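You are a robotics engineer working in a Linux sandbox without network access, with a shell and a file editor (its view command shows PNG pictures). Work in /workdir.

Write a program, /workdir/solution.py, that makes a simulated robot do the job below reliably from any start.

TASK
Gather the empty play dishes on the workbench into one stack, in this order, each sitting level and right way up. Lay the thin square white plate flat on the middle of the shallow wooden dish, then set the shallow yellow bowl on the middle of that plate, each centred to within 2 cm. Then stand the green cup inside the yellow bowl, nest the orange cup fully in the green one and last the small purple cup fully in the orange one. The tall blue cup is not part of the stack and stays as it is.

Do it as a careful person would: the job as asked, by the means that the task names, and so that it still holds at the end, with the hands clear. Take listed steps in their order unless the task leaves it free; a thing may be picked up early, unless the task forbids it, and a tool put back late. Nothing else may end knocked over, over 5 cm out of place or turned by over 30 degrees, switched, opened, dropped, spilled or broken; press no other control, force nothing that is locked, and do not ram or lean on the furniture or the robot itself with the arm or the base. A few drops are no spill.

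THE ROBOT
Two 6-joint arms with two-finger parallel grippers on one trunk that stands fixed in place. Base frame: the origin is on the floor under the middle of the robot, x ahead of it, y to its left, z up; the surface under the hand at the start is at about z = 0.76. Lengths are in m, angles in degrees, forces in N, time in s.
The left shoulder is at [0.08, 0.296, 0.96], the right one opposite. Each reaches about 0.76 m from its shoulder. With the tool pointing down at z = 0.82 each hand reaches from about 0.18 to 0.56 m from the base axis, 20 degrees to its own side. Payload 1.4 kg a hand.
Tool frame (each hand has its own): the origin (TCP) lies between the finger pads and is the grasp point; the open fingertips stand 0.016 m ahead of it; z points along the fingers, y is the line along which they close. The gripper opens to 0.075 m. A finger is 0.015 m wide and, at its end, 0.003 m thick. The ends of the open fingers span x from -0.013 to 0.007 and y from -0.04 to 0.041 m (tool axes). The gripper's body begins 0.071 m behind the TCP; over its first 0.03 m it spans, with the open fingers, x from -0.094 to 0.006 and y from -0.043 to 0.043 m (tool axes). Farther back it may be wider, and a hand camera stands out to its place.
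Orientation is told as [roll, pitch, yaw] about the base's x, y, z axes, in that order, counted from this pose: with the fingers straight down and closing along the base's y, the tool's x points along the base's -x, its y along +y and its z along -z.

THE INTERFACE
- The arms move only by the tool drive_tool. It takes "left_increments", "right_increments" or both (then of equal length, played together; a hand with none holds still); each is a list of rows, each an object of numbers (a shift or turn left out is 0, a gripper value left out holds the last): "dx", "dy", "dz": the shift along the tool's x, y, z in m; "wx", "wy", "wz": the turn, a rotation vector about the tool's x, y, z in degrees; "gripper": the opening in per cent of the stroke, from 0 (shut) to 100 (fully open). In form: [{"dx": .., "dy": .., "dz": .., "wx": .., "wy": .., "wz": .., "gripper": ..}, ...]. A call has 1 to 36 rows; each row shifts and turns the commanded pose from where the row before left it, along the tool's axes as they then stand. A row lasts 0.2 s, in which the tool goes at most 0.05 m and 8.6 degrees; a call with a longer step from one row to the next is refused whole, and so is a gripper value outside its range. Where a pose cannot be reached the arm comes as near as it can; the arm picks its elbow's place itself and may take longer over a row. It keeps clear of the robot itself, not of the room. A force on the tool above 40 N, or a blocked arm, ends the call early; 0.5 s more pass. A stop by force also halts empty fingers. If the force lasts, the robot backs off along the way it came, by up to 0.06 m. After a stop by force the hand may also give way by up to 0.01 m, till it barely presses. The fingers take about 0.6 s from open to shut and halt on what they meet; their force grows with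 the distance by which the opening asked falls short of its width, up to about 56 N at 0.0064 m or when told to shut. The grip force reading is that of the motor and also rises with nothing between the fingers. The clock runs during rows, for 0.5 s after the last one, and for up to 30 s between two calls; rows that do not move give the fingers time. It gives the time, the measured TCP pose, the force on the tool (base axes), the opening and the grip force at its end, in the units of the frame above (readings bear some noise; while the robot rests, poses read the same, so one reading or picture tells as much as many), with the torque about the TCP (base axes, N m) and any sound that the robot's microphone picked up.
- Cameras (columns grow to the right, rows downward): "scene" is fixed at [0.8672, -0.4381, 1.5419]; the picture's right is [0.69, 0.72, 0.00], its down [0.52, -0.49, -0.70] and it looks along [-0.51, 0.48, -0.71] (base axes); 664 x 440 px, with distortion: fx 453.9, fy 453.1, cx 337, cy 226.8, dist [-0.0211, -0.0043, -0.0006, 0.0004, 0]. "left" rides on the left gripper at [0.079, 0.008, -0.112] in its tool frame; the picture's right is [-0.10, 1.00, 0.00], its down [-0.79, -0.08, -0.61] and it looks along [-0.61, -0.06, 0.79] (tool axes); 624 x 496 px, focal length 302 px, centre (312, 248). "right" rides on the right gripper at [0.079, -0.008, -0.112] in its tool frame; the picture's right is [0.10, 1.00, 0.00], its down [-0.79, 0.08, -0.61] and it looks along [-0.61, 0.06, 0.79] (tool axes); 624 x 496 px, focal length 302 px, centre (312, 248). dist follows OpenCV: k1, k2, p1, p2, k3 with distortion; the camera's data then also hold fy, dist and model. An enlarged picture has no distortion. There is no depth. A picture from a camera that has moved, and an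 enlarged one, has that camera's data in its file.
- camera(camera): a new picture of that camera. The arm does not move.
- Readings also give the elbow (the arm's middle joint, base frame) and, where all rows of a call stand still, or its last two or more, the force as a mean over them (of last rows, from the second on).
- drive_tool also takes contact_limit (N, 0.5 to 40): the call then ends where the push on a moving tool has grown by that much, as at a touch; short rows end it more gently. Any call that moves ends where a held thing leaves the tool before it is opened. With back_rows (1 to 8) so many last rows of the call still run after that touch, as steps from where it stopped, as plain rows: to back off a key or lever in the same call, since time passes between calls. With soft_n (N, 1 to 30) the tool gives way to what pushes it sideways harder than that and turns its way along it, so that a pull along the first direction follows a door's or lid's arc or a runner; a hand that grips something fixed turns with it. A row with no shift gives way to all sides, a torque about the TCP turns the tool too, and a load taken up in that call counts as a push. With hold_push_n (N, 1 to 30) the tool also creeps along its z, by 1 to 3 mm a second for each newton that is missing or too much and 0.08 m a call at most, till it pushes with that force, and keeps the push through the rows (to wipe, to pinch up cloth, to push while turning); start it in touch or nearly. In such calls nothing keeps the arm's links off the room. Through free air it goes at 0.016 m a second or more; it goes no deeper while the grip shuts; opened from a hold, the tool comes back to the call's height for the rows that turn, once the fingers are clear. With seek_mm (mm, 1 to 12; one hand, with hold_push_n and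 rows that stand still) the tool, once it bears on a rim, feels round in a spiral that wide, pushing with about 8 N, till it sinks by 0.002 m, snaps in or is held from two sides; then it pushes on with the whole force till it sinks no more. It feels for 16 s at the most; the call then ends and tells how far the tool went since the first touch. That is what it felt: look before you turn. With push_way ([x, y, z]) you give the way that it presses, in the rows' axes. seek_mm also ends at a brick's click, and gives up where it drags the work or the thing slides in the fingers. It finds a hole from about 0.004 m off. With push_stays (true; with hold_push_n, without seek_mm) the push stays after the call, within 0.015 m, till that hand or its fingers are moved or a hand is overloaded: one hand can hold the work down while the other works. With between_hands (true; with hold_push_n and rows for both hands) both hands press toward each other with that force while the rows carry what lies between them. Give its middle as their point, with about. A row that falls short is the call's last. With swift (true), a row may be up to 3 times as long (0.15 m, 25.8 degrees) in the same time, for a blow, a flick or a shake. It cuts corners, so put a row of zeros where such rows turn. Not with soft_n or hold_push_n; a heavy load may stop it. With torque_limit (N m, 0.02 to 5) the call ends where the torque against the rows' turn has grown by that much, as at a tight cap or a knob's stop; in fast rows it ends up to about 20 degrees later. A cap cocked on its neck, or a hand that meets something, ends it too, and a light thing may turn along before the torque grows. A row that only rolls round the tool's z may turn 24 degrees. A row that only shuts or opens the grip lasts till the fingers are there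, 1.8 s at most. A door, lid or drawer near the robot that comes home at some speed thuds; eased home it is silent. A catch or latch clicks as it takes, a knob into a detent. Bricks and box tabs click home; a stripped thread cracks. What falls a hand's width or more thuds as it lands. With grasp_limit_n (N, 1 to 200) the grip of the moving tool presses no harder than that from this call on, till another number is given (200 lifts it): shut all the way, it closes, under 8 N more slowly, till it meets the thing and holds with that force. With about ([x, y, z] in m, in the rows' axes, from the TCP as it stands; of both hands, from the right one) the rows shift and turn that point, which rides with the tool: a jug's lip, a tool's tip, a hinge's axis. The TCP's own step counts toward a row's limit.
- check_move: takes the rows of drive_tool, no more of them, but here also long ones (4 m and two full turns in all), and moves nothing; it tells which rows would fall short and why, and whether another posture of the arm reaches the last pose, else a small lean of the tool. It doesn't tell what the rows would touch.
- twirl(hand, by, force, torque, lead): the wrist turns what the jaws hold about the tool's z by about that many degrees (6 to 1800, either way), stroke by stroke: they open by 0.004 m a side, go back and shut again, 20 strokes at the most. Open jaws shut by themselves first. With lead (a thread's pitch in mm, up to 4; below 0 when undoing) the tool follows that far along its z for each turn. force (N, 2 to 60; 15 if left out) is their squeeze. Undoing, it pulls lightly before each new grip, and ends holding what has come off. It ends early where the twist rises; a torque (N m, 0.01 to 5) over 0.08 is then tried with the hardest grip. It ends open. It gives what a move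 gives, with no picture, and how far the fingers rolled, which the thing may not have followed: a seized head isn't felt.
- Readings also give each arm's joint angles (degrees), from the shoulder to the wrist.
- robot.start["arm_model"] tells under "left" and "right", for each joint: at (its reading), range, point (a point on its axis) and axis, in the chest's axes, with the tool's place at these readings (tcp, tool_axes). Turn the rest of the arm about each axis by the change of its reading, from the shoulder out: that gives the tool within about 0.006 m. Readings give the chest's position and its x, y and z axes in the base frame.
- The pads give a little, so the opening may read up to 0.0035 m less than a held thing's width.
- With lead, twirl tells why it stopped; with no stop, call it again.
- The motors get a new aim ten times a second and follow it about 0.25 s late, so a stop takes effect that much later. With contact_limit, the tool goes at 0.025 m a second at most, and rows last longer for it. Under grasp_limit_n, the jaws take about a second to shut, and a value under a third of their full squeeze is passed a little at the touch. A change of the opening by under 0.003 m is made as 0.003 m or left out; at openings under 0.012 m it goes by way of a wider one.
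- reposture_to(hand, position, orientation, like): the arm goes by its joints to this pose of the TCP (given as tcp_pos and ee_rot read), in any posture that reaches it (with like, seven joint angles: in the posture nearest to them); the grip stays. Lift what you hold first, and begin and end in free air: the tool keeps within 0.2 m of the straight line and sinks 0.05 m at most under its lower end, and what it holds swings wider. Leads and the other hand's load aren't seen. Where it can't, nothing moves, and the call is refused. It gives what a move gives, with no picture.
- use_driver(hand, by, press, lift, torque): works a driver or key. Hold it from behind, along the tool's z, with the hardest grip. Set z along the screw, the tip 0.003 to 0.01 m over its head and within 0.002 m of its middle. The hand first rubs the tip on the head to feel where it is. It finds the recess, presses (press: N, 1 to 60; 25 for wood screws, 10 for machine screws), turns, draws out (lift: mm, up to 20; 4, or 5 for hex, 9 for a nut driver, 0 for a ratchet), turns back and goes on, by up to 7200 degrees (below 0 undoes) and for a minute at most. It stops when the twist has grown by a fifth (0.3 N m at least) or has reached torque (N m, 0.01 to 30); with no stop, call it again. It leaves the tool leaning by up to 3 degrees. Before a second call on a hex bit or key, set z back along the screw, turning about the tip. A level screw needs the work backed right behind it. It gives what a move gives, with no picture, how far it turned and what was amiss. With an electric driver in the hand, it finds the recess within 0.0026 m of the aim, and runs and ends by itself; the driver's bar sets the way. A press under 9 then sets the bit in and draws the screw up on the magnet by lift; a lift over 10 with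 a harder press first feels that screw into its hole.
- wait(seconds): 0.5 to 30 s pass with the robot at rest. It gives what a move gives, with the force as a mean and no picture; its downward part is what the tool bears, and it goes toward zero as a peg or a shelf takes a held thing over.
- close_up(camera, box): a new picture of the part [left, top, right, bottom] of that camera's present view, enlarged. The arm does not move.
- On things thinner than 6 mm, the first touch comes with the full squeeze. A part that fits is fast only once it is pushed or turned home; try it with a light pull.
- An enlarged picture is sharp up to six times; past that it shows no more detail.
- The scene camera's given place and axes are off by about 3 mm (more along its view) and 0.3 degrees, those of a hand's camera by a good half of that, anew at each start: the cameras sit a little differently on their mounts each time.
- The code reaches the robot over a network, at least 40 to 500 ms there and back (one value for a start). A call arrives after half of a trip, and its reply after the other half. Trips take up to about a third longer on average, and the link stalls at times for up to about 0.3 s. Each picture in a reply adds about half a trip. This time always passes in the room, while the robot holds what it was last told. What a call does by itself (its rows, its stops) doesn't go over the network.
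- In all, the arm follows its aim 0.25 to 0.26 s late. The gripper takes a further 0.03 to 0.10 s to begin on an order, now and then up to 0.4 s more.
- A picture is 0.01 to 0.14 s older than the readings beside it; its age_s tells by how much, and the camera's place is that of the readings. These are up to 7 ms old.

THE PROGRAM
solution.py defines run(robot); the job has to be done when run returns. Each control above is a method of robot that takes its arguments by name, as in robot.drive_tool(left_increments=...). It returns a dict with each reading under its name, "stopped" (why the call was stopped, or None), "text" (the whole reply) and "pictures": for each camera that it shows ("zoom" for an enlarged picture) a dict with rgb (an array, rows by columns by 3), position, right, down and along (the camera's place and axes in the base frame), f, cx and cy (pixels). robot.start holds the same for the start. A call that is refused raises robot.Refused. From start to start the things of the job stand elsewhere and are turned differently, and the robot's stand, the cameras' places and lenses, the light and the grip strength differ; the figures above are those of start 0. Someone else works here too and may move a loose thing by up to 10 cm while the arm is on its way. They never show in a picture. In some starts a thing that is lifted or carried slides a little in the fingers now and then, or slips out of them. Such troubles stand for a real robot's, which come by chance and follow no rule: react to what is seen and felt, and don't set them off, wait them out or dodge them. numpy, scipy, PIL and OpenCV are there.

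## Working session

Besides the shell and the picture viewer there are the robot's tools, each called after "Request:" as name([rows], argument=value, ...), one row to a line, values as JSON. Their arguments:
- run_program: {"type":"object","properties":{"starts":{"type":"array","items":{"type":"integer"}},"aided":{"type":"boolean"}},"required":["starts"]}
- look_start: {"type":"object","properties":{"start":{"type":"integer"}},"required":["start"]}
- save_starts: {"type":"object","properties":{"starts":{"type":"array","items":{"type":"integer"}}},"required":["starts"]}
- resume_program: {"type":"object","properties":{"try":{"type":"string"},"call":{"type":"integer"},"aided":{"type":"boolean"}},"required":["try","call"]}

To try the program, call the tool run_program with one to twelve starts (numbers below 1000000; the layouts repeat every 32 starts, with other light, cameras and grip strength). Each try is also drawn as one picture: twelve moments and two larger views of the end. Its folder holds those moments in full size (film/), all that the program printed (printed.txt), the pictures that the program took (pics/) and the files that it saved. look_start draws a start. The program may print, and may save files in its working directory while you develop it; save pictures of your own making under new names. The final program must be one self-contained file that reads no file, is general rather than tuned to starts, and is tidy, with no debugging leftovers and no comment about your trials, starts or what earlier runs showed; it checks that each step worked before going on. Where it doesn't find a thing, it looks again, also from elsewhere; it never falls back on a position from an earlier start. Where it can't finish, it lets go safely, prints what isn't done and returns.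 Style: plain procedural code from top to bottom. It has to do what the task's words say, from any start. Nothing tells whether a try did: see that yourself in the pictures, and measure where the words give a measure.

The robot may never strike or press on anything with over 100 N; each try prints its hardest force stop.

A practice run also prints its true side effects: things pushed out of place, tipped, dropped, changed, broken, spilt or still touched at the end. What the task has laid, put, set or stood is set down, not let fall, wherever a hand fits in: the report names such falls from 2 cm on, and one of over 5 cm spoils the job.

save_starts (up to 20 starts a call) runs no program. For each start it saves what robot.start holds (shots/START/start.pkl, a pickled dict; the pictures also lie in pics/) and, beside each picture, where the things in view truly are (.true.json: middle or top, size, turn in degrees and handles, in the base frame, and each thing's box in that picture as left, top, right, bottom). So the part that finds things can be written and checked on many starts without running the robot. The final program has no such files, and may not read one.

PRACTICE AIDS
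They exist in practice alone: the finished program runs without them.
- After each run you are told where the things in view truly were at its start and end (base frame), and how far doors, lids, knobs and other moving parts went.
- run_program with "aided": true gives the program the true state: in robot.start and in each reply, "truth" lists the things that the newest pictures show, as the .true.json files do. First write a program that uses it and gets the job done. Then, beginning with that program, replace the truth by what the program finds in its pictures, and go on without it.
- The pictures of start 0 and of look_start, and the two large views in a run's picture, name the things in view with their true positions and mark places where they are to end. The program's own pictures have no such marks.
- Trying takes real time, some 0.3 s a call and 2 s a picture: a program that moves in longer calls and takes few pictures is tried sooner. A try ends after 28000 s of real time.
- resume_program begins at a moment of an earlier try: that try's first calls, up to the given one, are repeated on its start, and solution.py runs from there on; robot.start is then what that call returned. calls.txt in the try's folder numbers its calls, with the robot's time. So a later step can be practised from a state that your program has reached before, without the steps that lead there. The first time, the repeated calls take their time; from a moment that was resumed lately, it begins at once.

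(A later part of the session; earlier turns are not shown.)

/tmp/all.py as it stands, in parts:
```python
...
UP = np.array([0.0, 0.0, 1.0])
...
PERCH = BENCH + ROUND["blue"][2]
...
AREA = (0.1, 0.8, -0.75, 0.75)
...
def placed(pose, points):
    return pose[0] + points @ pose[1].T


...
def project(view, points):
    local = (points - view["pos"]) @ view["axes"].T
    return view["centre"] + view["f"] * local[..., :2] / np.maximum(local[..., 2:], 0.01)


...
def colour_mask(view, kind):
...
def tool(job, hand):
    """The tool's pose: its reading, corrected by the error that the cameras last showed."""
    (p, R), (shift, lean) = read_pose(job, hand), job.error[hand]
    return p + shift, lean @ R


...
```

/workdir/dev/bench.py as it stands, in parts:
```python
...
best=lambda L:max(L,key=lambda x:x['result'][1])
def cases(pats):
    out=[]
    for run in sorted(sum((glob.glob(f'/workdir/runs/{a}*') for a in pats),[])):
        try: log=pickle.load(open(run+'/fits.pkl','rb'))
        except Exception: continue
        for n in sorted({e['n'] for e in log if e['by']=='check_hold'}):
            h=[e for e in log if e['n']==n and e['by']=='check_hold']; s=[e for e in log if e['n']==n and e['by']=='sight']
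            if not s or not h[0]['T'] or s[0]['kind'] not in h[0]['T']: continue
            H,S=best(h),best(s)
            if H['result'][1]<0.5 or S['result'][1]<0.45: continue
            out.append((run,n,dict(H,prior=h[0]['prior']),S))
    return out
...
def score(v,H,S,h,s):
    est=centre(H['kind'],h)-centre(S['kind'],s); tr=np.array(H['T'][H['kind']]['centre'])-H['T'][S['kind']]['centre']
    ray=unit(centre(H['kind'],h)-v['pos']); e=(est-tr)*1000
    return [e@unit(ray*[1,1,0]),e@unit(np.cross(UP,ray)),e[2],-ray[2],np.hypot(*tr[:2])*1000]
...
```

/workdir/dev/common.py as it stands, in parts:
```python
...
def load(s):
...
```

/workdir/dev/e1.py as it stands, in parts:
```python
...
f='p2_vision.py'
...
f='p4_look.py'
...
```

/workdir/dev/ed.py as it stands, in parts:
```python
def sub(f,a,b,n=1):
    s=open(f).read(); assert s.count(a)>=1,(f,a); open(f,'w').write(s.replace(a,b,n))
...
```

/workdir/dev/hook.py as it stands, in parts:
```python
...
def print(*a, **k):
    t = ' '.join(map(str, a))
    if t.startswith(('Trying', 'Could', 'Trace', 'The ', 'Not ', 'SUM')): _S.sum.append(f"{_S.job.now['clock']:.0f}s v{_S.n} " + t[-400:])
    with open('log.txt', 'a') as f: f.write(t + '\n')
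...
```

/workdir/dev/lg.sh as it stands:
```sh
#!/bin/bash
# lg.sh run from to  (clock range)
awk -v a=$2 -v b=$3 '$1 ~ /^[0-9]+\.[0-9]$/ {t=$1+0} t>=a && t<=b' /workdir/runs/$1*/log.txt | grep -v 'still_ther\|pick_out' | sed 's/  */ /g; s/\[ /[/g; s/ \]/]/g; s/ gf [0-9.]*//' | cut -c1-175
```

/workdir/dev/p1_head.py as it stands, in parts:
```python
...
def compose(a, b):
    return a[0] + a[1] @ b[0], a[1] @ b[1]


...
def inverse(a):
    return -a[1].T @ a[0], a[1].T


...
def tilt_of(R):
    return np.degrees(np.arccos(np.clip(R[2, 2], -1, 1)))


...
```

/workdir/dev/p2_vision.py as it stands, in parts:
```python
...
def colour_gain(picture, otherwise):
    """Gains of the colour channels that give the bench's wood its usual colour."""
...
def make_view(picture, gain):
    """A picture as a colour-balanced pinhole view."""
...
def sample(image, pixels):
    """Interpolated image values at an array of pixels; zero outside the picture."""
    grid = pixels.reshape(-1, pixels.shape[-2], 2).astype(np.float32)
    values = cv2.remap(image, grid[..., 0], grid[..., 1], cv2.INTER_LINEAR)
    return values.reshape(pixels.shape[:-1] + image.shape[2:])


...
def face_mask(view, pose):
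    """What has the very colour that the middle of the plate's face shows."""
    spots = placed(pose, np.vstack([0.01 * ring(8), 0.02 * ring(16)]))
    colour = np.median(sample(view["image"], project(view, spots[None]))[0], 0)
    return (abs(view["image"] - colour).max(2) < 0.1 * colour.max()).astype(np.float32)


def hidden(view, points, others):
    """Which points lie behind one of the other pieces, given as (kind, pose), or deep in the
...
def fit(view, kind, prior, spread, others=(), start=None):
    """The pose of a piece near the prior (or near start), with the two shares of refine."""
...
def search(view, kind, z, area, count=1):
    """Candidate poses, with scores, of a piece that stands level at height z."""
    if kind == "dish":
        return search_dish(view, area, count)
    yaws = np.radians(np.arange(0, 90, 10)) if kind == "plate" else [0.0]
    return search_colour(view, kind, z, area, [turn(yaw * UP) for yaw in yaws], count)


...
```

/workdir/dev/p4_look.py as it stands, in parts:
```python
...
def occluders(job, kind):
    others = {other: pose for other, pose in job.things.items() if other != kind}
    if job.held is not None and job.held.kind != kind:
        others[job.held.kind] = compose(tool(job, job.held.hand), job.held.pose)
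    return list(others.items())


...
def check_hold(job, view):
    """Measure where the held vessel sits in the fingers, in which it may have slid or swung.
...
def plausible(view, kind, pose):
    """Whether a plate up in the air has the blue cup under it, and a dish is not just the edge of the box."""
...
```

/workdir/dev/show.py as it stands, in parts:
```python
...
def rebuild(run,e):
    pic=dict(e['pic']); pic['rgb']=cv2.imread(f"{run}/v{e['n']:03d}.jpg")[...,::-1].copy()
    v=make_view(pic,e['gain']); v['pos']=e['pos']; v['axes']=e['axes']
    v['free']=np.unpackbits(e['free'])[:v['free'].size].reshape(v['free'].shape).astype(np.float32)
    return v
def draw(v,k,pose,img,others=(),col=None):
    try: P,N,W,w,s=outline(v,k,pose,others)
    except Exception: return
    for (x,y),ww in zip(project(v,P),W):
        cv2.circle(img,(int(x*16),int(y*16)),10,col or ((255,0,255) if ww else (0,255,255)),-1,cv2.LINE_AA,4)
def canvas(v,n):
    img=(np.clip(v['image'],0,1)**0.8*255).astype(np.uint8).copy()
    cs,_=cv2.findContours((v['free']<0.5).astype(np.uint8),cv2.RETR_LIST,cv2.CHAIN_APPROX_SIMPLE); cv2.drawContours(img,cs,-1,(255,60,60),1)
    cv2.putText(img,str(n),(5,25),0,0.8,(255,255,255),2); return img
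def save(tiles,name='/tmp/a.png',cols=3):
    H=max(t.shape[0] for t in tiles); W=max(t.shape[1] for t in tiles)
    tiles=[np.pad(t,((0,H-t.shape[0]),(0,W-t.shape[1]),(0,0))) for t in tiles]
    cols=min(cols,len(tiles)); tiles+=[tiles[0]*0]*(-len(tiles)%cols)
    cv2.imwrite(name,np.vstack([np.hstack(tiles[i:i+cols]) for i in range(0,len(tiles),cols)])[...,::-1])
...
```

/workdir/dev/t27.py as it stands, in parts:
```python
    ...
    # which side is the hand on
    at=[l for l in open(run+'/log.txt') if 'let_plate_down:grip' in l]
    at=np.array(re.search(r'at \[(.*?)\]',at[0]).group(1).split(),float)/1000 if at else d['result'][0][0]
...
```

View /tmp/a.png

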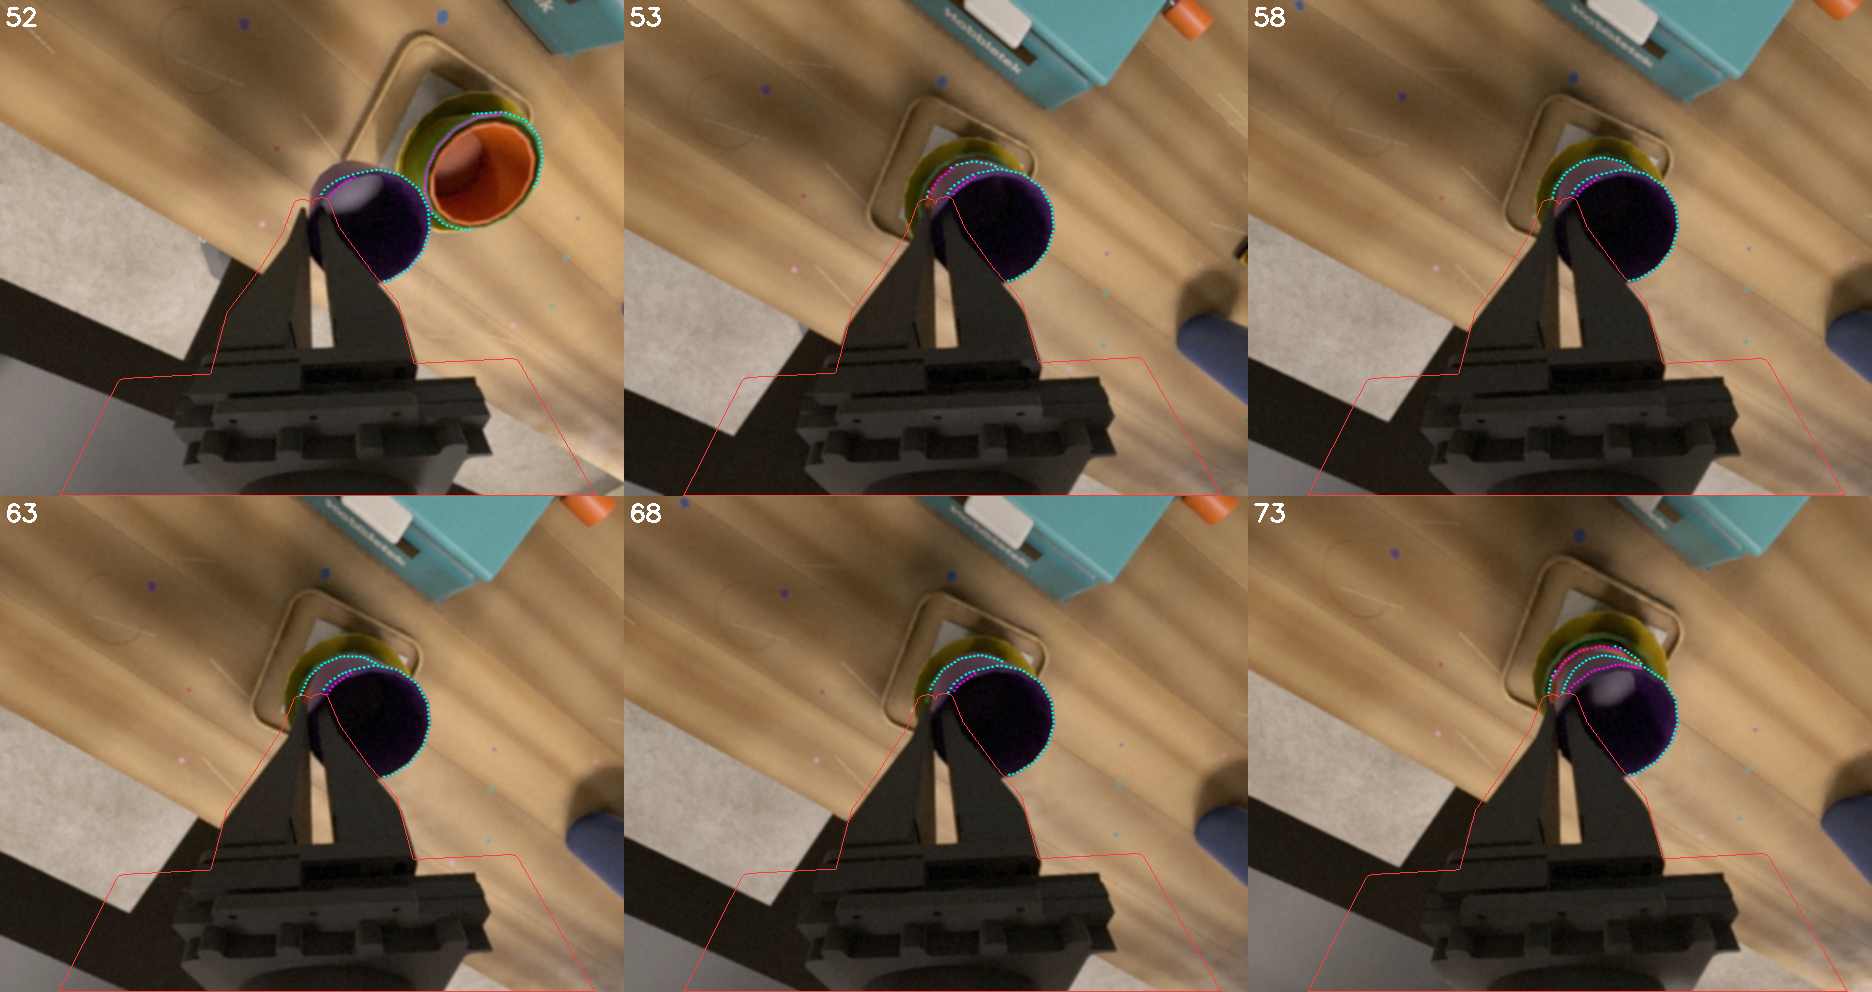

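```bash
cd /workdir/dev; ./lg.sh 050_start210 305 318 | grep check_hold; cat > t33.py <<'E'
import sys,pickle,glob
exec(open('/workdir/dev/show.py').read().split("if __name__")[0])
np.set_printoptions(precision=2,suppress=True,linewidth=200)
run='/workdir/runs/050_start210'; log=pickle.load(open(run+'/fits.pkl','rb'))
tiles=[]
for n in (51,52,53):
    es=[e for e in log if e['n']==n and e['by']=='check_hold']; v=rebuild(run,es[0]); print('gain',es[0]['gain'])
    img=canvas(v,n); m=colour_mask(v,'purple')
    c=project(v,placed(es[0]['prior'],0.04*UP)).astype(int); sl=np.s_[c[1]-90:c[1]+90,c[0]-100:c[0]+100]
    big=lambda a:cv2.resize(a[sl],None,fx=3,fy=3)
    draw(v,'purple',es[0]['prior'],img,es[0]['others'])
    tiles+=[big(img),big((m[...,None]*[255,255,255]).astype(np.uint8)),big((np.clip(v['hsv'][...,1:2]*2,0,1)*[255,255,255]).astype(np.uint8))]
    if n==52: print(v['hsv'][160:182:2,335])
save(tiles)
E
python3 t33.py
```

```text
 v051 check_hold purple a 0.94 s 0.62 dp [-0.9 0.4 0.2] dr [0. -0.6 -1.1] | true [378. 240. 811.] tilt 1 err [1.2 -5.4 0.5]
 v052 check_hold purple a 0.79 s 0.64 dp [0.7 2.6 -1.4] dr [2.6 0.2 -1.5] | true [407. 85. 882.] tilt 2 err [-3.8 -12.6 -0.4]
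 v052 check_hold purple a 0.78 s 0.64 dp [-3.2 0.7 1.5] dr [-1.1 5. -1.2] | true [407. 85. 882.] tilt 2 err [-3.4 -10.8 2.]
 v052 check_hold purple a 0.79 s 0.61 dp [-0.4 -3.9 -11.] dr [0.5 2.1 0.1] | true [407. 85. 882.] tilt 2 err [-6.3 -19.8 -9.]
 v052 check_hold purple a 0.76 s 0.63 dp [-5.7 -1. 4.2] dr [-5.5 7.4 1.9] | true [407. 85. 882.] tilt 2 err [-2.3 -8.7 5.]
 v052 check_hold purple a 0.84 s 0.58 dp [2.6 -0.4 -13.6] dr [8.6 0.6 16.2] | true [407. 85. 882.] tilt 2 err [-7. -20.2 -9.5]
 v052 check_hold purple a 0.51 s 0.67 dp [-11.2 -1.2 4.3] dr [-5.2 5.5 21.] | true [407. 85. 882.] tilt 2 err [-3.1 -8.8 5.7]
 v052 check_hold purple a 0.60 s 0.60 dp [1.2 0.4 -2.9] dr [1.8 -1. -0.7] | true [407. 85. 882.] tilt 2 err [-10.5 -19.6 3.5]
 v052 check_hold purple a 0.57 s 0.65 dp [0.3 0.4 -0.3] dr [-0.2 0.1 15.] | true [407. 85. 882.] tilt 2 err [-4.2 -13.5 0.7]
gain [1.   1.07 1.18]
gain [1.   1.06 1.17]
[[ 29.36   0.45   0.64]
 [ 26.83   0.4    0.6 ]
 [ 19.35   0.41   0.41]
 [  5.28   0.39   0.29]
 [353.24   0.34   0.29]
 [352.34   0.33   0.28]
 [349.34   0.35   0.28]
 [344.52   0.37   0.28]
 [342.96   0.39   0.27]
 [347.03   0.36   0.26]
 [344.69   0.32   0.25]]
gain [1.   1.07 1.19]
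```

View /tmp/a.png

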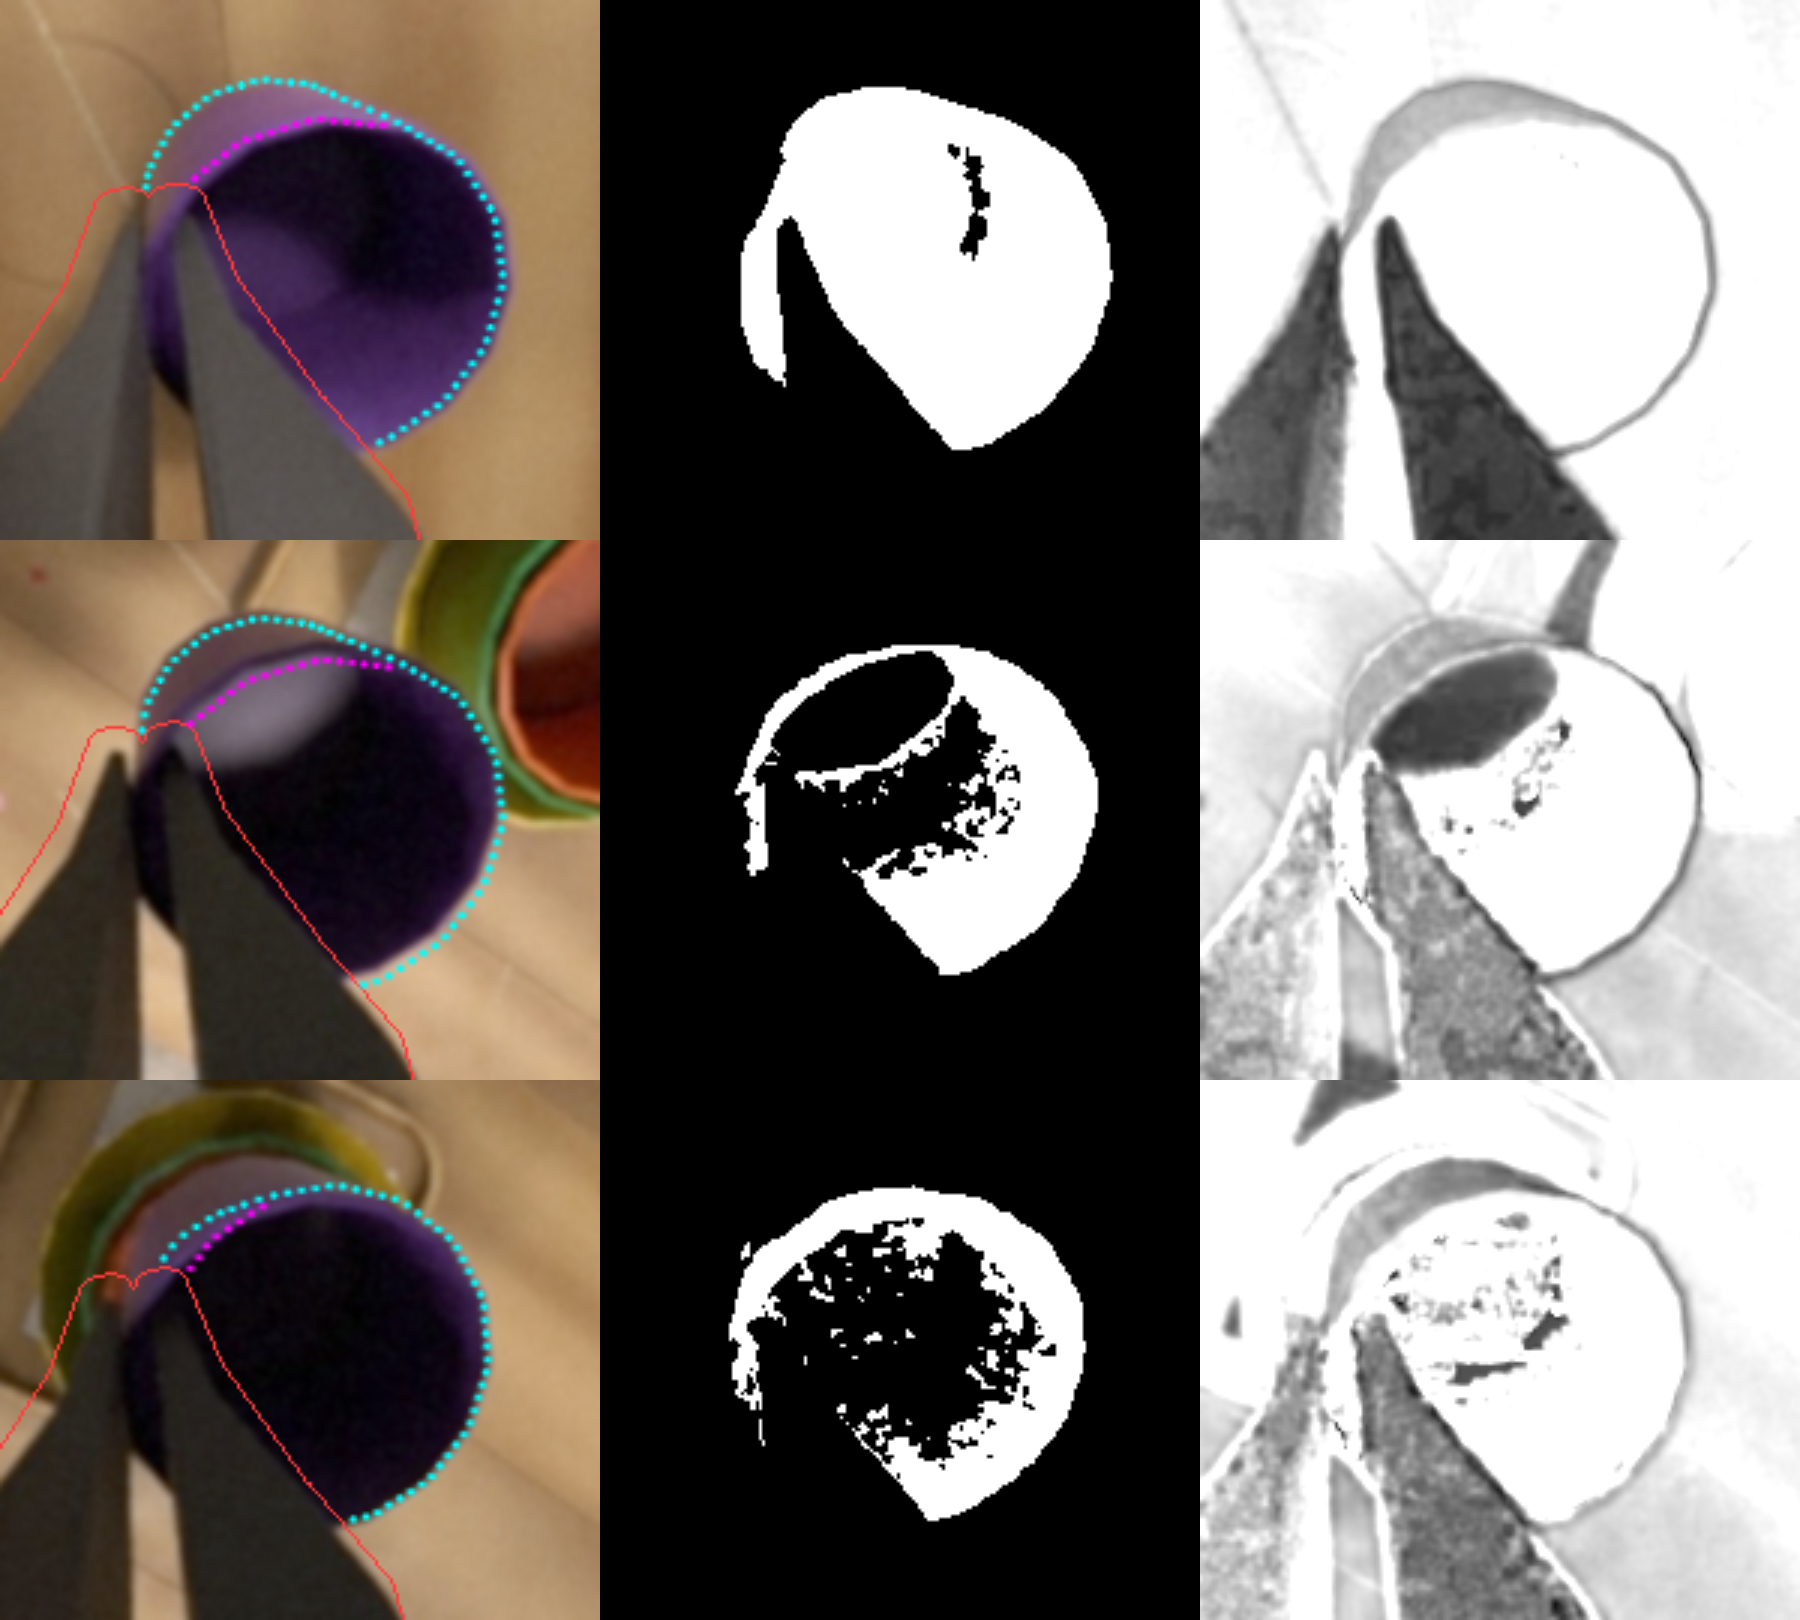

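```bash
cd /workdir/dev; cat bench2.py; cat common.py; cat ed.py; ls ../runs | sed 's/_start.*//' | sort | uniq -c | awk '{printf "%s:%s ",$2,$1}'; df -h /workdir | tail -1
```

```text
exec(open("/workdir/dev/bench.py").read().split("\nif __name__")[0])
C=pickle.load(open('/tmp/cases.pkl','rb'))
C=[c for c in C if np.hypot(*(np.array(c[2]['T'][c[2]['kind']]['centre'])-c[2]['T'][c[3]['kind']]['centre'])[:2])<0.025]
C=[c for i,c in enumerate(C) if c[2]['kind']!='green' or i%3==0]
def one(c):
    run,n,H,S=c; v=rebuild(run,H)
    h=fit(v,H['kind'],H['prior'],(0.004,0.004,5,10),H['others'])
    s=fit(v,S['kind'],S['prior'],S['spread'],S['others'],S['start'])
    return score(v,H,S,h[0],s[0])+[h[1],s[1]]
def variant(name,*subs):
    src=open('/workdir/dev/p1_head.py').read()+open('/workdir/dev/p2_vision.py').read()
    for a,b in subs:
        assert a in src,a
        src=src.replace(a,b)
    exec(src,globals()); t=time.time()
    with Pool(2) as p: res=p.map(one,C,8)
    report(C,res,f"{name} ({time.time()-t:.0f}s) agree {np.mean(res,0)[5:]*100}"); return np.array(res)
import pickle, json, glob, numpy as np, cv2
NAMES={'art tile':'plate','coin dish':'dish','bubble trough':'bowl','big nesting cup':'green','middle nesting cup':'orange','small nesting cup':'purple','plastic cup':'blue'}
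def load(s):
    d=pickle.load(open(f'/workdir/shots/{s}/start.pkl','rb'))
    T={};O={}
    for c in ('scene','left','right'):
        for t in json.load(open(f'/workdir/shots/{s}/pics/000_{c}.true.json'))['things']:
            if t['name'] in NAMES: T[NAMES[t['name']]]=t
            else: O[t['name']+str(t.get('centre',t.get('top')))]=t
    return d,T,O
def sub(f,a,b,n=1):
    s=open(f).read(); assert s.count(a)>=1,(f,a); open(f,'w').write(s.replace(a,b,n))
def func(f,name,new):
    """replace a whole top-level function"""
    import re
    s=open(f).read(); m=re.search(r'^def %s\(.*?(?=^\S|\Z)'%name,s[0:],re.S|re.M)
    a=s.index('def %s('%name); m=re.search(r'\n\n\n(?=\S)',s[a:]); b=a+m.start()+1 if m else len(s)
    open(f,'w').write(s[:a]+new.strip('\n')+'\n'+s[b:] if new else s[:a]+s[b+2:])
003:1 004:3 005:1 006:2 007:1 008:1 009:2 010:4 011:1 012:1 013:6 014:1 015:1 016:1 017:6 018:1 019:1 020:1 021:1 022:8 023:1 024:1 025:1 026:1 027:4 028:8 029:1 030:1 031:8 032:6 033:1 034:1 035:1 036:1 037:1 038:6 039:8 040:8 044:8 045:1 046:1 047:1 048:8 049:8 050:12 /dev/vda        252G  8.3G   73G  11% /
```

```bash
cd /workdir/dev; cat > bench3.py <<'E'
import re
exec(open("/workdir/dev/bench.py").read().split("\nif __name__")[0])
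def chains(pats,kinds):
    out=[]
    for run in sorted(sum((glob.glob(f'/workdir/runs/{a}*') for a in pats),[])):
        try: log=pickle.load(open(run+'/fits.pkl','rb'))
        except Exception: continue
        hand={}; h='l'
        for l in open(run+'/log.txt'):
            m=re.search(r' ([lr]) rows',l)
            if m: h=m.group(1)
            m=re.match(r'\s+v(\d+) check_hold',l)
            if m: hand[int(m.group(1))]=h
        for n in sorted({e['n'] for e in log if e['by']=='check_hold'}):
            H=[e for e in log if e['n']==n and e['by']=='check_hold']; S=[e for e in log if e['n']==n and e['by']=='sight']
            if not H[0]['T'] or H[0]['kind'] not in kinds: continue
            first=not any(e['spread'][0]==0.0004 for e in H)
            S=best(S) if S else None
            if S and (S['result'][1]<0.5 or S['kind'] not in S['T']): S=None
            if first: out.append([])
            if out and (first or out[-1][-1][0]==run): out[-1].append((run,n,hand[n],H[0],S))
    return out
def one(chain):
    rows=[]; held=None
    for run,n,h,H,S in chain:
        v=rebuild(run,H); s=1 if h=='l' else -1
        A=Rotation.from_matrix([[-0.1*s,1,0],[-0.79,-0.08*s,-0.61],[-0.61,-0.06*s,0.79]]).as_matrix()
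        R=v['axes'].T@A; hp=v['pos']-R@[0.079,0.008*s,-0.112],R
        if held is None: held=SimpleNamespace(kind=H['kind'],hand=h,pose=compose(inverse(hp),H['prior']),measured=False)
        job=SimpleNamespace(held=held,hp=hp,others=H['others']); ok=1
        try: check_hold(job,v)
        except Trouble: ok=0
        pose=compose(hp,held.pose)
        e=score(v,H,S,pose,S['result'][0])[:3] if S else [np.nan]*3
        rows.append((run[-12:],n,H['kind'],ok,*e,tilt_of(pose[1])-H['T'][H['kind']]['tilt']))
    return rows
def variant(name,C,*subs,show=6):
    p4=open('/workdir/dev/p4_look.py').read()
    src=open('/workdir/dev/p1_head.py').read()+open('/workdir/dev/p2_vision.py').read()+p4
    for a,b in subs:
        assert a in src,a
        src=src.replace(a,b)
    src+="\ndef tool(job,hand): return job.hp\ndef occluders(job,kind): return job.others\n"
    exec(src,globals()); t=time.time()
    with Pool(2) as p: res=sum(p.map(one,C,2),[])
    print(name,f'{time.time()-t:.0f}s')
    for k in ('bowl','green','orange','purple'):
        r=[x for x in res if x[2]==k]
        if not r: continue
        a=np.array([x[3:] for x in r],float); m=~np.isnan(a[:,1]); e=np.linalg.norm(a[m,1:4],axis=1); tl=abs(a[:,4])
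        print(f"  {k:6s} n{len(r)} fails {int((1-a[:,0]).sum())} err50 {np.median(e):.1f} 90 {np.percentile(e,90):.1f} >7: {(e>7).sum()} tilt rms {np.sqrt((tl**2).mean()):.2f} >4: {(tl>4).sum()}", sorted({x[0] for x in r if abs(x[7])>5 or np.linalg.norm(x[4:7])>9})[:show])
    return res
E
cat > t34.py <<'E'
exec(open("/workdir/dev/bench3.py").read())
C=chains(['031','032','038','039','044','048','049','050'],['purple'])
print(len(C),sum(map(len,C)))
variant('base',C)
M=('    if kind == "box":\n','    if kind == "purple":\n        mask |= (abs((hue + 195) % 360 - 180) < 20) & (saturation > 0.2) & (saturation < 0.5)\n    if kind == "box":\n')
variant('mask',C,M)
E
time python3 t34.py
```

```text
62 365
base 88s
  purple n365 fails 7 err50 1.9 90 7.7 >7: 31 tilt rms 4.93 >4: 15 ['/032_start22', '/032_start31', '/038_start28', '044_start102', '048_start200', '049_start241']
mask 79s
  purple n365 fails 7 err50 1.9 90 5.9 >7: 21 tilt rms 4.65 >4: 2 ['/032_start22', '/032_start31', '044_start102', '048_start200', '049_start241', '050_start210']
real	2m49.369s
user	5m29.872s
sys	0m1.485s
```

```bash
cd /workdir/dev; cat > t34.py <<'E'
exec(open("/workdir/dev/bench3.py").read())
C=chains(['038','039','044','048','049','050'],['purple','orange'])
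print(len(C),sum(map(len,C)))
M=('    if kind == "box":\n','    if kind == "purple":\n        mask |= (abs((hue + 195) % 360 - 180) < 20) & (saturation > 0.2) & (saturation < 0.5)\n    if kind == "box":\n')
P=lambda w:("spread, others), key=agreement)\n    if held.measured","spread, others), key=lambda result: result[1] - %g * np.linalg.norm(result[0][0] - expected[0]))\n    if held.measured"%w)
r=variant('mask',C,M,show=12)
for x in r:
    if abs(x[7])>5 or np.linalg.norm(x[4:7])>8 or not x[3]: print(x[:4],np.array(x[4:]))
variant('mask+pen',C,M,P(6),show=12)
E
time python3 t34.py
```

```text
97 499
mask 107s
  orange n245 fails 0 err50 2.3 90 4.7 >7: 8 tilt rms 1.22 >4: 2 ['/039_start22', '/039_start24', '/039_start61', '044_start221', '050_start216']
  purple n254 fails 0 err50 1.9 90 5.9 >7: 14 tilt rms 1.24 >4: 0 ['044_start102', '048_start200', '049_start241', '050_start210']
('/039_start22', 43, 'orange', 1) [-9.6 -2.3  8.3 -0.5]
('/039_start24', 42, 'orange', 1) [9.5 0.2 1.  0.4]
('/039_start61', 87, 'orange', 1) [ 5.8 -6.7 -7.  -1.3]
('044_start102', 53, 'purple', 1) [-2.4 -6.  11.7 -3.4]
('044_start221', 61, 'orange', 1) [ 6.1 -6.2 -5.2 -0.5]
('048_start104', 75, 'purple', 1) [-6.9 -0.1  5.5 -0.5]
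('048_start200', 71, 'purple', 1) [-8.6  1.4  7.3 -1.7]
('049_start203', 68, 'purple', 1) [-2.4 -0.1  8.  -1.1]
('049_start207', 63, 'purple', 1) [-3.6  0.7  7.6 -2.6]
('049_start241', 71, 'purple', 1) [-5.6  1.7  9.5 -3.3]
('050_start210', 66, 'purple', 1) [ 1.2 -0.3 -9.9  1.1]
('050_start210', 67, 'purple', 1) [  0.2  -3.6 -12.    0.8]
('050_start212', 71, 'purple', 1) [-6.1  0.8  5.5 -1.6]
('050_start216', 49, 'orange', 1) [-11.3  -0.2   1.2  -5.6]
mask+pen 107s
  orange n245 fails 0 err50 2.3 90 4.7 >7: 8 tilt rms 1.22 >4: 2 ['/039_start22', '/039_start24', '/039_start61', '044_start221', '050_start216']
  purple n254 fails 0 err50 1.9 90 5.9 >7: 14 tilt rms 1.24 >4: 0 ['044_start102', '048_start200', '049_start241', '050_start210']
real	3m35.336s
user	7m0.297s
sys	0m1.891s
```

```bash
cd /workdir/dev; python3 - <<'E'
from ed import *
sub('p2_vision.py','    if kind == "box":\n','    if kind == "purple":\n        # Where purple mirrors the wood, it turns to a dull pink.\n        mask |= ((hue > 325) | (hue < 5)) & (saturation > 0.2) & (saturation < 0.5)\n    if kind == "box":\n')
E
cat > t35.py <<'E'
import sys,pickle,glob,os
from multiprocessing import Pool
exec(open('/workdir/dev/show.py').read().split("if __name__")[0])
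exec(open('p3_arm.py').read()); exec(open('p4_look.py').read())
from common import load
cv2.setNumThreads(1)
np.set_printoptions(precision=2,suppress=True,linewidth=200)
def one(s):
    d,T,O=load(s); pic=d['pictures']['scene']; v=make_view(pic,colour_gain(pic,np.ones(3))); rows=[]
    if 'plate' not in T: return rows
    for pose,sc in search(v,'plate',PERCH,AREA,6):
        if sc<0.2: continue
        axis = pose[0] - np.linspace(0.01, 0.09, 17)[:, None] * UP
        axis = axis[~hidden(v, axis, [("plate", pose)])]
        c=np.median(sample(v['image'],project(v,axis[None]))[0],0) if len(axis)>2 else np.full(3,np.nan)
        p,a,se=fit(v,'plate',pose,(0.01,0.001,0.3,15))
        g=np.mgrid[-.038:.039:.0076,-.038:.039:.0076,.004:.005].reshape(3,-1).T
        face=sample(colour_mask(v,'plate'),project(v,placed(p,g)[None])).mean()
        even=sample(face_mask(v,p),project(v,placed(p,g)[None])).mean()
        rows.append((s,np.linalg.norm(pose[0][:2]-T['plate']['centre'][:2])<0.025,sc,a,se,face,even,len(axis),c[2]/c[0],c.max(),plausible(v,'plate',pose)))
    return rows
S=sorted(map(int,os.listdir('/workdir/shots')))
with Pool(2) as p: R=np.array(sum(p.map(one,S),[]),float)
np.save('/tmp/R.npy',R)
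t=R[R[:,1]==1]; f=R[R[:,1]==0]; print(len(S),len(t),len(f),'missing',set(S)-set(t[:,0].astype(int)))
names='start true score agree seen face even n b/r val plaus'.split()
for i in range(2,11): print(names[i],'true low',np.sort(t[:,i])[:5],'high',np.sort(t[~np.isnan(t[:,i]),i])[-3:],'| false high',np.sort(f[~np.isnan(f[:,i]),i])[-5:])
print(names); print(t[np.argsort(t[:,3])[:6]]); print(f[f[:,3]>0.55])
E
python3 t35.py
```

```text
92 98 454 missing {239}
score true low [0.53 0.54 0.54 0.55 0.56] high [1. 1. 1.] | false high [0.78 0.78 0.79 0.8  0.88]
agree true low [0.36 0.38 0.38 0.45 0.53] high [1. 1. 1.] | false high [0.96 0.97 0.97 0.98 1.  ]
seen true low [1. 1. 1. 1. 1.] high [1. 1. 1.] | false high [1. 1. 1. 1. 1.]
face true low [0.73 0.78 0.82 0.91 0.91] high [1. 1. 1.] | false high [1. 1. 1. 1. 1.]
even true low [0.07 0.19 0.2  0.24 0.25] high [1. 1. 1.] | false high [1. 1. 1. 1. 1.]
n true low [0. 0. 0. 0. 0.] high [14. 14. 14.] | false high [15. 15. 15. 15. 15.]
b/r true low [0.78 0.83 0.94 1.07 1.08] high [1.91 2.42 2.69] | false high [1.28 1.31 1.35 1.35 1.45]
val true low [0.1  0.12 0.12 0.13 0.13] high [0.84 0.85 1.  ] | false high [0.93 0.93 0.94 0.94 1.  ]
plaus true low [0. 0. 0. 0. 0.] high [1. 1. 1.] | false high [1. 1. 1. 1. 1.]
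['start', 'true', 'score', 'agree', 'seen', 'face', 'even', 'n', 'b/r', 'val', 'plaus']
[[ 31.     1.     0.56   0.36   1.     0.78   0.64   5.     0.83   0.83   0.  ]
 [243.     1.     0.54   0.38   1.     0.82   0.82   1.      nan    nan   1.  ]
 [ 23.     1.     0.57   0.38   1.     0.73   0.71   0.      nan    nan   1.  ]
 [235.     1.     0.54   0.45   1.     0.91   0.91   0.      nan    nan   1.  ]
 [100.     1.     0.57   0.53   1.     0.91   0.83   4.     0.94   1.     0.  ]
 [  7.     1.     0.55   0.57   1.     0.91   0.83   0.      nan    nan   1.  ]]
[[  0.     0.     0.59 ...   0.59   0.14   0.  ]
 [  2.     0.     0.6  ...   0.7    0.26   0.  ]
 [  3.     0.     0.6  ...   0.98   0.64   0.  ]
 ...
 [250.     0.     0.59 ...   0.99   0.49   0.  ]
 [250.     0.     0.56 ...   1.08   0.39   0.  ]
 [251.     0.     0.66 ...   0.58   0.1    0.  ]]/workdir/dev/t35.py:20: RuntimeWarning: invalid value encountered in scalar divide
  rows.append((s,np.linalg.norm(pose[0][:2]-T['plate']['centre'][:2])<0.025,sc,a,se,face,even,len(axis),c[2]/c[0],c.max(),plausible(v,'plate',pose)))
/workdir/dev/t35.py:20: RuntimeWarning: invalid value encountered in scalar divide
  rows.append((s,np.linalg.norm(pose[0][:2]-T['plate']['centre'][:2])<0.025,sc,a,se,face,even,len(axis),c[2]/c[0],c.max(),plausible(v,'plate',pose)))
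```

```bash
cd /workdir/dev; python3 - <<'E'
import numpy as np
np.set_printoptions(precision=2,suppress=True,linewidth=200,threshold=100000)
R=np.load('/tmp/R.npy')
t=R[R[:,1]==1]; f=R[R[:,1]==0]
# best true per start
t=np.array([t[t[:,0]==s][np.argmax(t[t[:,0]==s][:,2])] for s in np.unique(t[:,0])])
print('start true score agree seen face even n b/r val plaus')
print(t[np.argsort(t[:,2])[:8]]); print(t[np.argsort(t[:,8])[:4]]); print(t[t[:,10]==0])
print('false'); print(f[(f[:,3]>0.55)&((f[:,10]==1)|(f[:,8]>1.0))]); print(f[f[:,2]>0.72])
E
```

```text
start true score agree seen face even n b/r val plaus
[[104.     1.     0.56   0.74   1.     1.     0.73  14.     1.48   0.23   1.  ]
 [102.     1.     0.57   0.85   1.     1.     0.97  13.     1.29   0.14   1.  ]
 [208.     1.     0.59   0.97   1.     1.     1.    11.     1.43   0.17   1.  ]
 [218.     1.     0.7    0.78   1.     0.96   0.07   0.      nan    nan   1.  ]
 [249.     1.     0.77   0.97   1.     1.     1.    10.     1.34   0.13   1.  ]
 [ 20.     1.     0.81   0.99   1.     1.     0.99  10.     1.34   0.24   1.  ]
 [222.     1.     0.81   0.96   1.     1.     1.    10.     1.42   0.19   1.  ]
 [ 31.     1.     0.82   1.     1.     1.     1.     5.     1.51   0.17   1.  ]]
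[[ 11.     1.     0.98   1.     1.     1.     1.     3.     1.07   0.16   0.  ]
 [220.     1.     0.97   0.97   1.     1.     0.34   9.     1.08   0.14   0.  ]
 [ 27.     1.     1.     1.     1.     1.     1.     3.     1.11   0.18   0.  ]
 [245.     1.     0.99   0.96   1.     1.     0.27  11.     1.12   0.12   0.  ]]
[[  1.     1.     0.96   0.98   1.     1.     1.    11.     1.15   0.13   0.  ]
 [  3.     1.     0.99   0.97   1.     1.     1.     7.     1.21   0.17   0.  ]
 [ 10.     1.     0.88   0.97   1.     1.     1.    13.     1.17   0.15   0.  ]
 [ 11.     1.     0.98   1.     1.     1.     1.     3.     1.07   0.16   0.  ]
 [ 27.     1.     1.     1.     1.     1.     1.     3.     1.11   0.18   0.  ]
 [101.     1.     0.95   0.98   1.     1.     1.     9.     1.16   0.15   0.  ]
 [201.     1.     1.     1.     1.     1.     1.     7.     1.13   0.13   0.  ]
 [211.     1.     0.95   1.     1.     1.     1.     7.     1.2    0.2    0.  ]
 [213.     1.     0.99   1.     1.     1.     1.     6.     1.22   0.15   0.  ]
 [220.     1.     0.97   0.97   1.     1.     0.34   9.     1.08   0.14   0.  ]
 [225.     1.     0.95   1.     1.     1.     1.     7.     1.22   0.19   0.  ]
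 [227.     1.     1.     1.     1.     1.     1.     4.     1.2    0.14   0.  ]
 [230.     1.     0.93   1.     1.     1.     1.     8.     1.25   0.15   0.  ]
 [233.     1.     0.94   0.99   1.     1.     1.    10.     1.14   0.14   0.  ]
 [234.     1.     1.     0.99   1.     1.     1.     6.     1.23   0.16   0.  ]
 [241.     1.     0.85   0.98   1.     1.     1.    11.     1.14   0.19   0.  ]
 [245.     1.     0.99   0.96   1.     1.     0.27  11.     1.12   0.12   0.  ]
 [247.     1.     1.     1.     1.     1.     0.83   7.     1.17   0.13   0.  ]]
false
[[  3.     0.     0.6    0.65   1.     0.94   0.76  11.     1.07   0.43   0.  ]
 [  4.     0.     0.58   0.62   1.     0.91   0.76  11.     1.13   0.56   0.  ]
 [  5.     0.     0.58   0.98   1.     1.     0.39  13.     1.31   0.14   1.  ]
 [  5.     0.     0.57   0.64   1.     0.97   0.4   14.     1.1    0.43   0.  ]
 [  7.     0.     0.57   0.67   1.     0.91   0.86   0.      nan    nan   1.  ]
 [ 13.     0.     0.6    0.56   0.78   0.97   0.1    0.      nan    nan   1.  ]
 [ 14.     0.     0.57   0.94   1.     0.99   0.78  14.     1.35   0.16   1.  ]
 [ 20.     0.     0.58   0.97   1.     1.     1.     9.     1.35   0.24   1.  ]
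 [ 20.     0.     0.57   0.63   1.     0.93   0.74  12.     1.04   0.57   0.  ]
 [ 25.     0.     0.53   0.7    1.     0.91   0.84   2.      nan    nan   1.  ]
 [ 29.     0.     0.6    0.64   1.     0.96   0.73  13.     1.11   0.47   0.  ]
 [ 31.     0.     0.55   0.69   1.     0.9    0.79  10.     1.01   0.43   0.  ]
 [100.     0.     0.61   0.61   1.     0.92   0.25  13.     1.03   0.4    0.  ]
 [200.     0.     0.61   0.96   1.     1.     0.76  14.     1.28   0.23   1.  ]
 [202.     0.     0.61   0.64   1.     0.91   0.78  11.     1.13   0.51   0.  ]
 [211.     0.     0.6    0.66   1.     0.89   0.77  11.     1.08   0.49   1.  ]
 [214.     0.     0.5    0.61   1.     0.82   0.82   0.      nan    nan   1.  ]
 [215.     0.     0.61   0.68   1.     0.94   0.38  12.     1.01   0.46   0.  ]
 [215.     0.     0.61   0.62   1.     0.93   0.54  12.     1.13   0.33   0.  ]
 [216.     0.     0.58   0.68   1.     0.96   0.48  10.     1.05   0.39   0.  ]
 [221.     0.     0.58   0.65   1.     1.     0.69  13.     1.03   0.55   0.  ]
 [225.     0.     0.61   0.66   1.     0.93   0.78  11.     1.03   0.68   0.  ]
 [225.     0.     0.59   0.62   1.     0.92   0.77  11.     1.09   0.47   0.  ]
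 [228.     0.     0.58   0.63   1.     0.91   0.6   13.     1.11   0.45   0.  ]
 [232.     0.     0.55   1.     1.     1.     0.81   0.      nan    nan   1.  ]
 [234.     0.     0.62   0.65   1.     0.89   0.79  11.     1.17   0.51   0.  ]
 [238.     0.     0.47   0.66   1.     0.91   0.82   0.      nan    nan   1.  ]
 [239.     0.     0.56   0.7    1.     0.97   0.7   13.     1.1    0.34   0.  ]
 [240.     0.     0.61   0.56   1.     1.     0.56   0.      nan    nan   1.  ]
 [241.     0.     0.61   0.64   1.     0.98   0.73  13.     1.06   0.76   0.  ]
 [243.     0.     0.59   0.9    1.     1.     1.     0.      nan    nan   1.  ]
 [250.     0.     0.56   0.72   1.     0.92   0.78  12.     1.08   0.39   0.  ]]
[[ 30.     0.     0.78   0.11   0.96   0.99   0.92   1.      nan    nan   1.  ]
 [102.     0.     0.75   0.54   1.     0.81   0.63  13.     0.67   0.06   0.  ]
 [200.     0.     0.73   0.63   1.     0.81   0.55  14.     0.68   0.13   0.  ]
 [218.     0.     0.8    0.72   1.     1.     0.84  11.     0.46   0.53   0.  ]
 [220.     0.     0.75   0.43   1.     0.97   0.94   0.      nan    nan   1.  ]
 [226.     0.     0.88   0.97   0.72   0.88   0.87  11.     0.43   0.45   0.  ]
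 [229.     0.     0.76   0.46   1.     0.87   0.45   2.      nan    nan   1.  ]
 [229.     0.     0.73   0.69   1.     1.     0.94  11.     0.42   0.54   0.  ]
 [231.     0.     0.77   0.74   1.     1.     1.    10.     0.39   0.41   0.  ]
 [233.     0.     0.72   0.34   1.     0.87   0.95  10.     0.48   0.81   0.  ]
 [245.     0.     0.77   0.31   1.     0.8    0.9    1.      nan    nan   1.  ]
 [246.     0.     0.77   0.8    1.     1.     0.84  11.     0.47   0.55   0.  ]
 [249.     0.     0.79   0.4    1.     0.95   0.9   12.     0.42   0.08   0.  ]
 [249.     0.     0.78   0.52   1.     0.8    0.86   2.      nan    nan   1.  ]
 [251.     0.     0.73   0.46   0.74   0.93   0.75   1.      nan    nan   1.  ]]
```

```bash
cd /workdir/dev; python3 - <<'E'
import pickle,glob,numpy as np,collections
exec(open('/workdir/dev/show.py').read().split("if __name__")[0])
np.set_printoptions(precision=2,suppress=True,linewidth=200)
A=collections.defaultdict(list)
for run in sorted(glob.glob('/workdir/runs/0[345]*')):
    try: log=pickle.load(open(run+'/fits.pkl','rb'))
    except Exception: continue
    for e in log:
        if e['by']=='pick_out' and e['kind'] in e['T'] and e['result'][2]>0.4:
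            ok=np.linalg.norm(e['result'][0][0][:2]-e['T'][e['kind']]['centre'][:2])<0.03
            A[e['kind'],ok,e['pic']['f']>310].append((round(e['result'][1],2),run[-12:],e['n']))
for k in sorted(A):
    v=sorted(A[k]); print(k,len(v),[(float(a),b,c) for a,b,c in (v[:5] if k[1] else v[-4:])])
E
```

```text
('bowl', np.False_, True) 7 [(0.11, '050_start214', 14), (0.13, '044_start105', 8), (0.15, '050_start214', 11), (0.19, '050_start214', 12)]
('bowl', np.True_, True) 75 [(0.08, '044_start105', 9), (0.09, '044_start105', 6), (0.17, '044_start105', 7), (0.6, '050_start214', 10), (0.8, '/039_start45', 10)]
('dish', np.False_, True) 34 [(0.49, '/031_start31', 8), (0.49, '/032_start31', 8), (0.49, '/038_start31', 8), (0.64, '/039_start45', 4)]
('dish', np.True_, True) 71 [(0.23, '050_start214', 4), (0.24, '044_start221', 7), (0.24, '048_start221', 7), (0.24, '050_start214', 7), (0.32, '050_start214', 8)]
('green', np.False_, False) 3 [(0.1, '/038_start22', 62), (0.1, '/038_start22', 86), (0.1, '/038_start22', 94)]
('green', np.False_, True) 6 [(0.15, '050_start216', 10), (0.19, '050_start216', 8), (0.2, '/039_start61', 8), (0.22, '/039_start61', 7)]
('green', np.True_, True) 70 [(0.11, '/039_start61', 11), (0.18, '/039_start61', 10), (0.23, '050_start216', 7), (0.78, '/039_start61', 6), (0.8, '050_start216', 6)]
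('orange', np.False_, False) 32 [(0.48, '/038_start22', 52), (0.49, '/038_start22', 52), (0.5, '/038_start22', 52), (0.5, '/038_start22', 52)]
('orange', np.True_, True) 70 [(0.85, '050_start213', 7), (0.86, '044_start221', 12), (0.86, '048_start221', 12), (0.88, '/031_start14', 7), (0.88, '044_start102', 8)]
('plate', np.False_, False) 66 [(0.66, '044_start104', 3), (0.67, '048_start104', 8), (0.7, '049_start201', 6), (0.8, '049_start241', 5)]
('plate', np.False_, True) 11 [(0.27, '049_start241', 3), (0.28, '044_start104', 6), (0.29, '049_start201', 2), (0.62, '050_start211', 2)]
('plate', np.True_, False) 8 [(0.47, '049_start241', 4), (0.47, '049_start241', 4), (0.67, '048_start104', 23), (0.69, '050_start213', 2), (0.72, '044_start104', 10)]
('plate', np.True_, True) 56 [(0.81, '/039_start45', 2), (0.81, '/039_start61', 2), (0.86, '044_start102', 3), (0.9, '044_start221', 2), (0.9, '048_start221', 2)]
('purple', np.False_, False) 3 [(0.25, '/032_start31', 76), (0.34, '/032_start31', 76), (0.45, '/032_start31', 76)]
('purple', np.False_, True) 40 [(0.24, '/031_start21', 11), (0.24, '050_start212', 9), (0.29, '050_start214', 19), (0.29, '050_start219', 12)]
('purple', np.True_, False) 2 [(0.67, '/032_start31', 76), (0.92, '049_start241', 14)]
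('purple', np.True_, True) 94 [(0.1, '/039_start45', 16), (0.1, '050_start211', 11), (0.11, '048_start104', 15), (0.11, '050_start219', 13), (0.12, '/039_start61', 15)]
```

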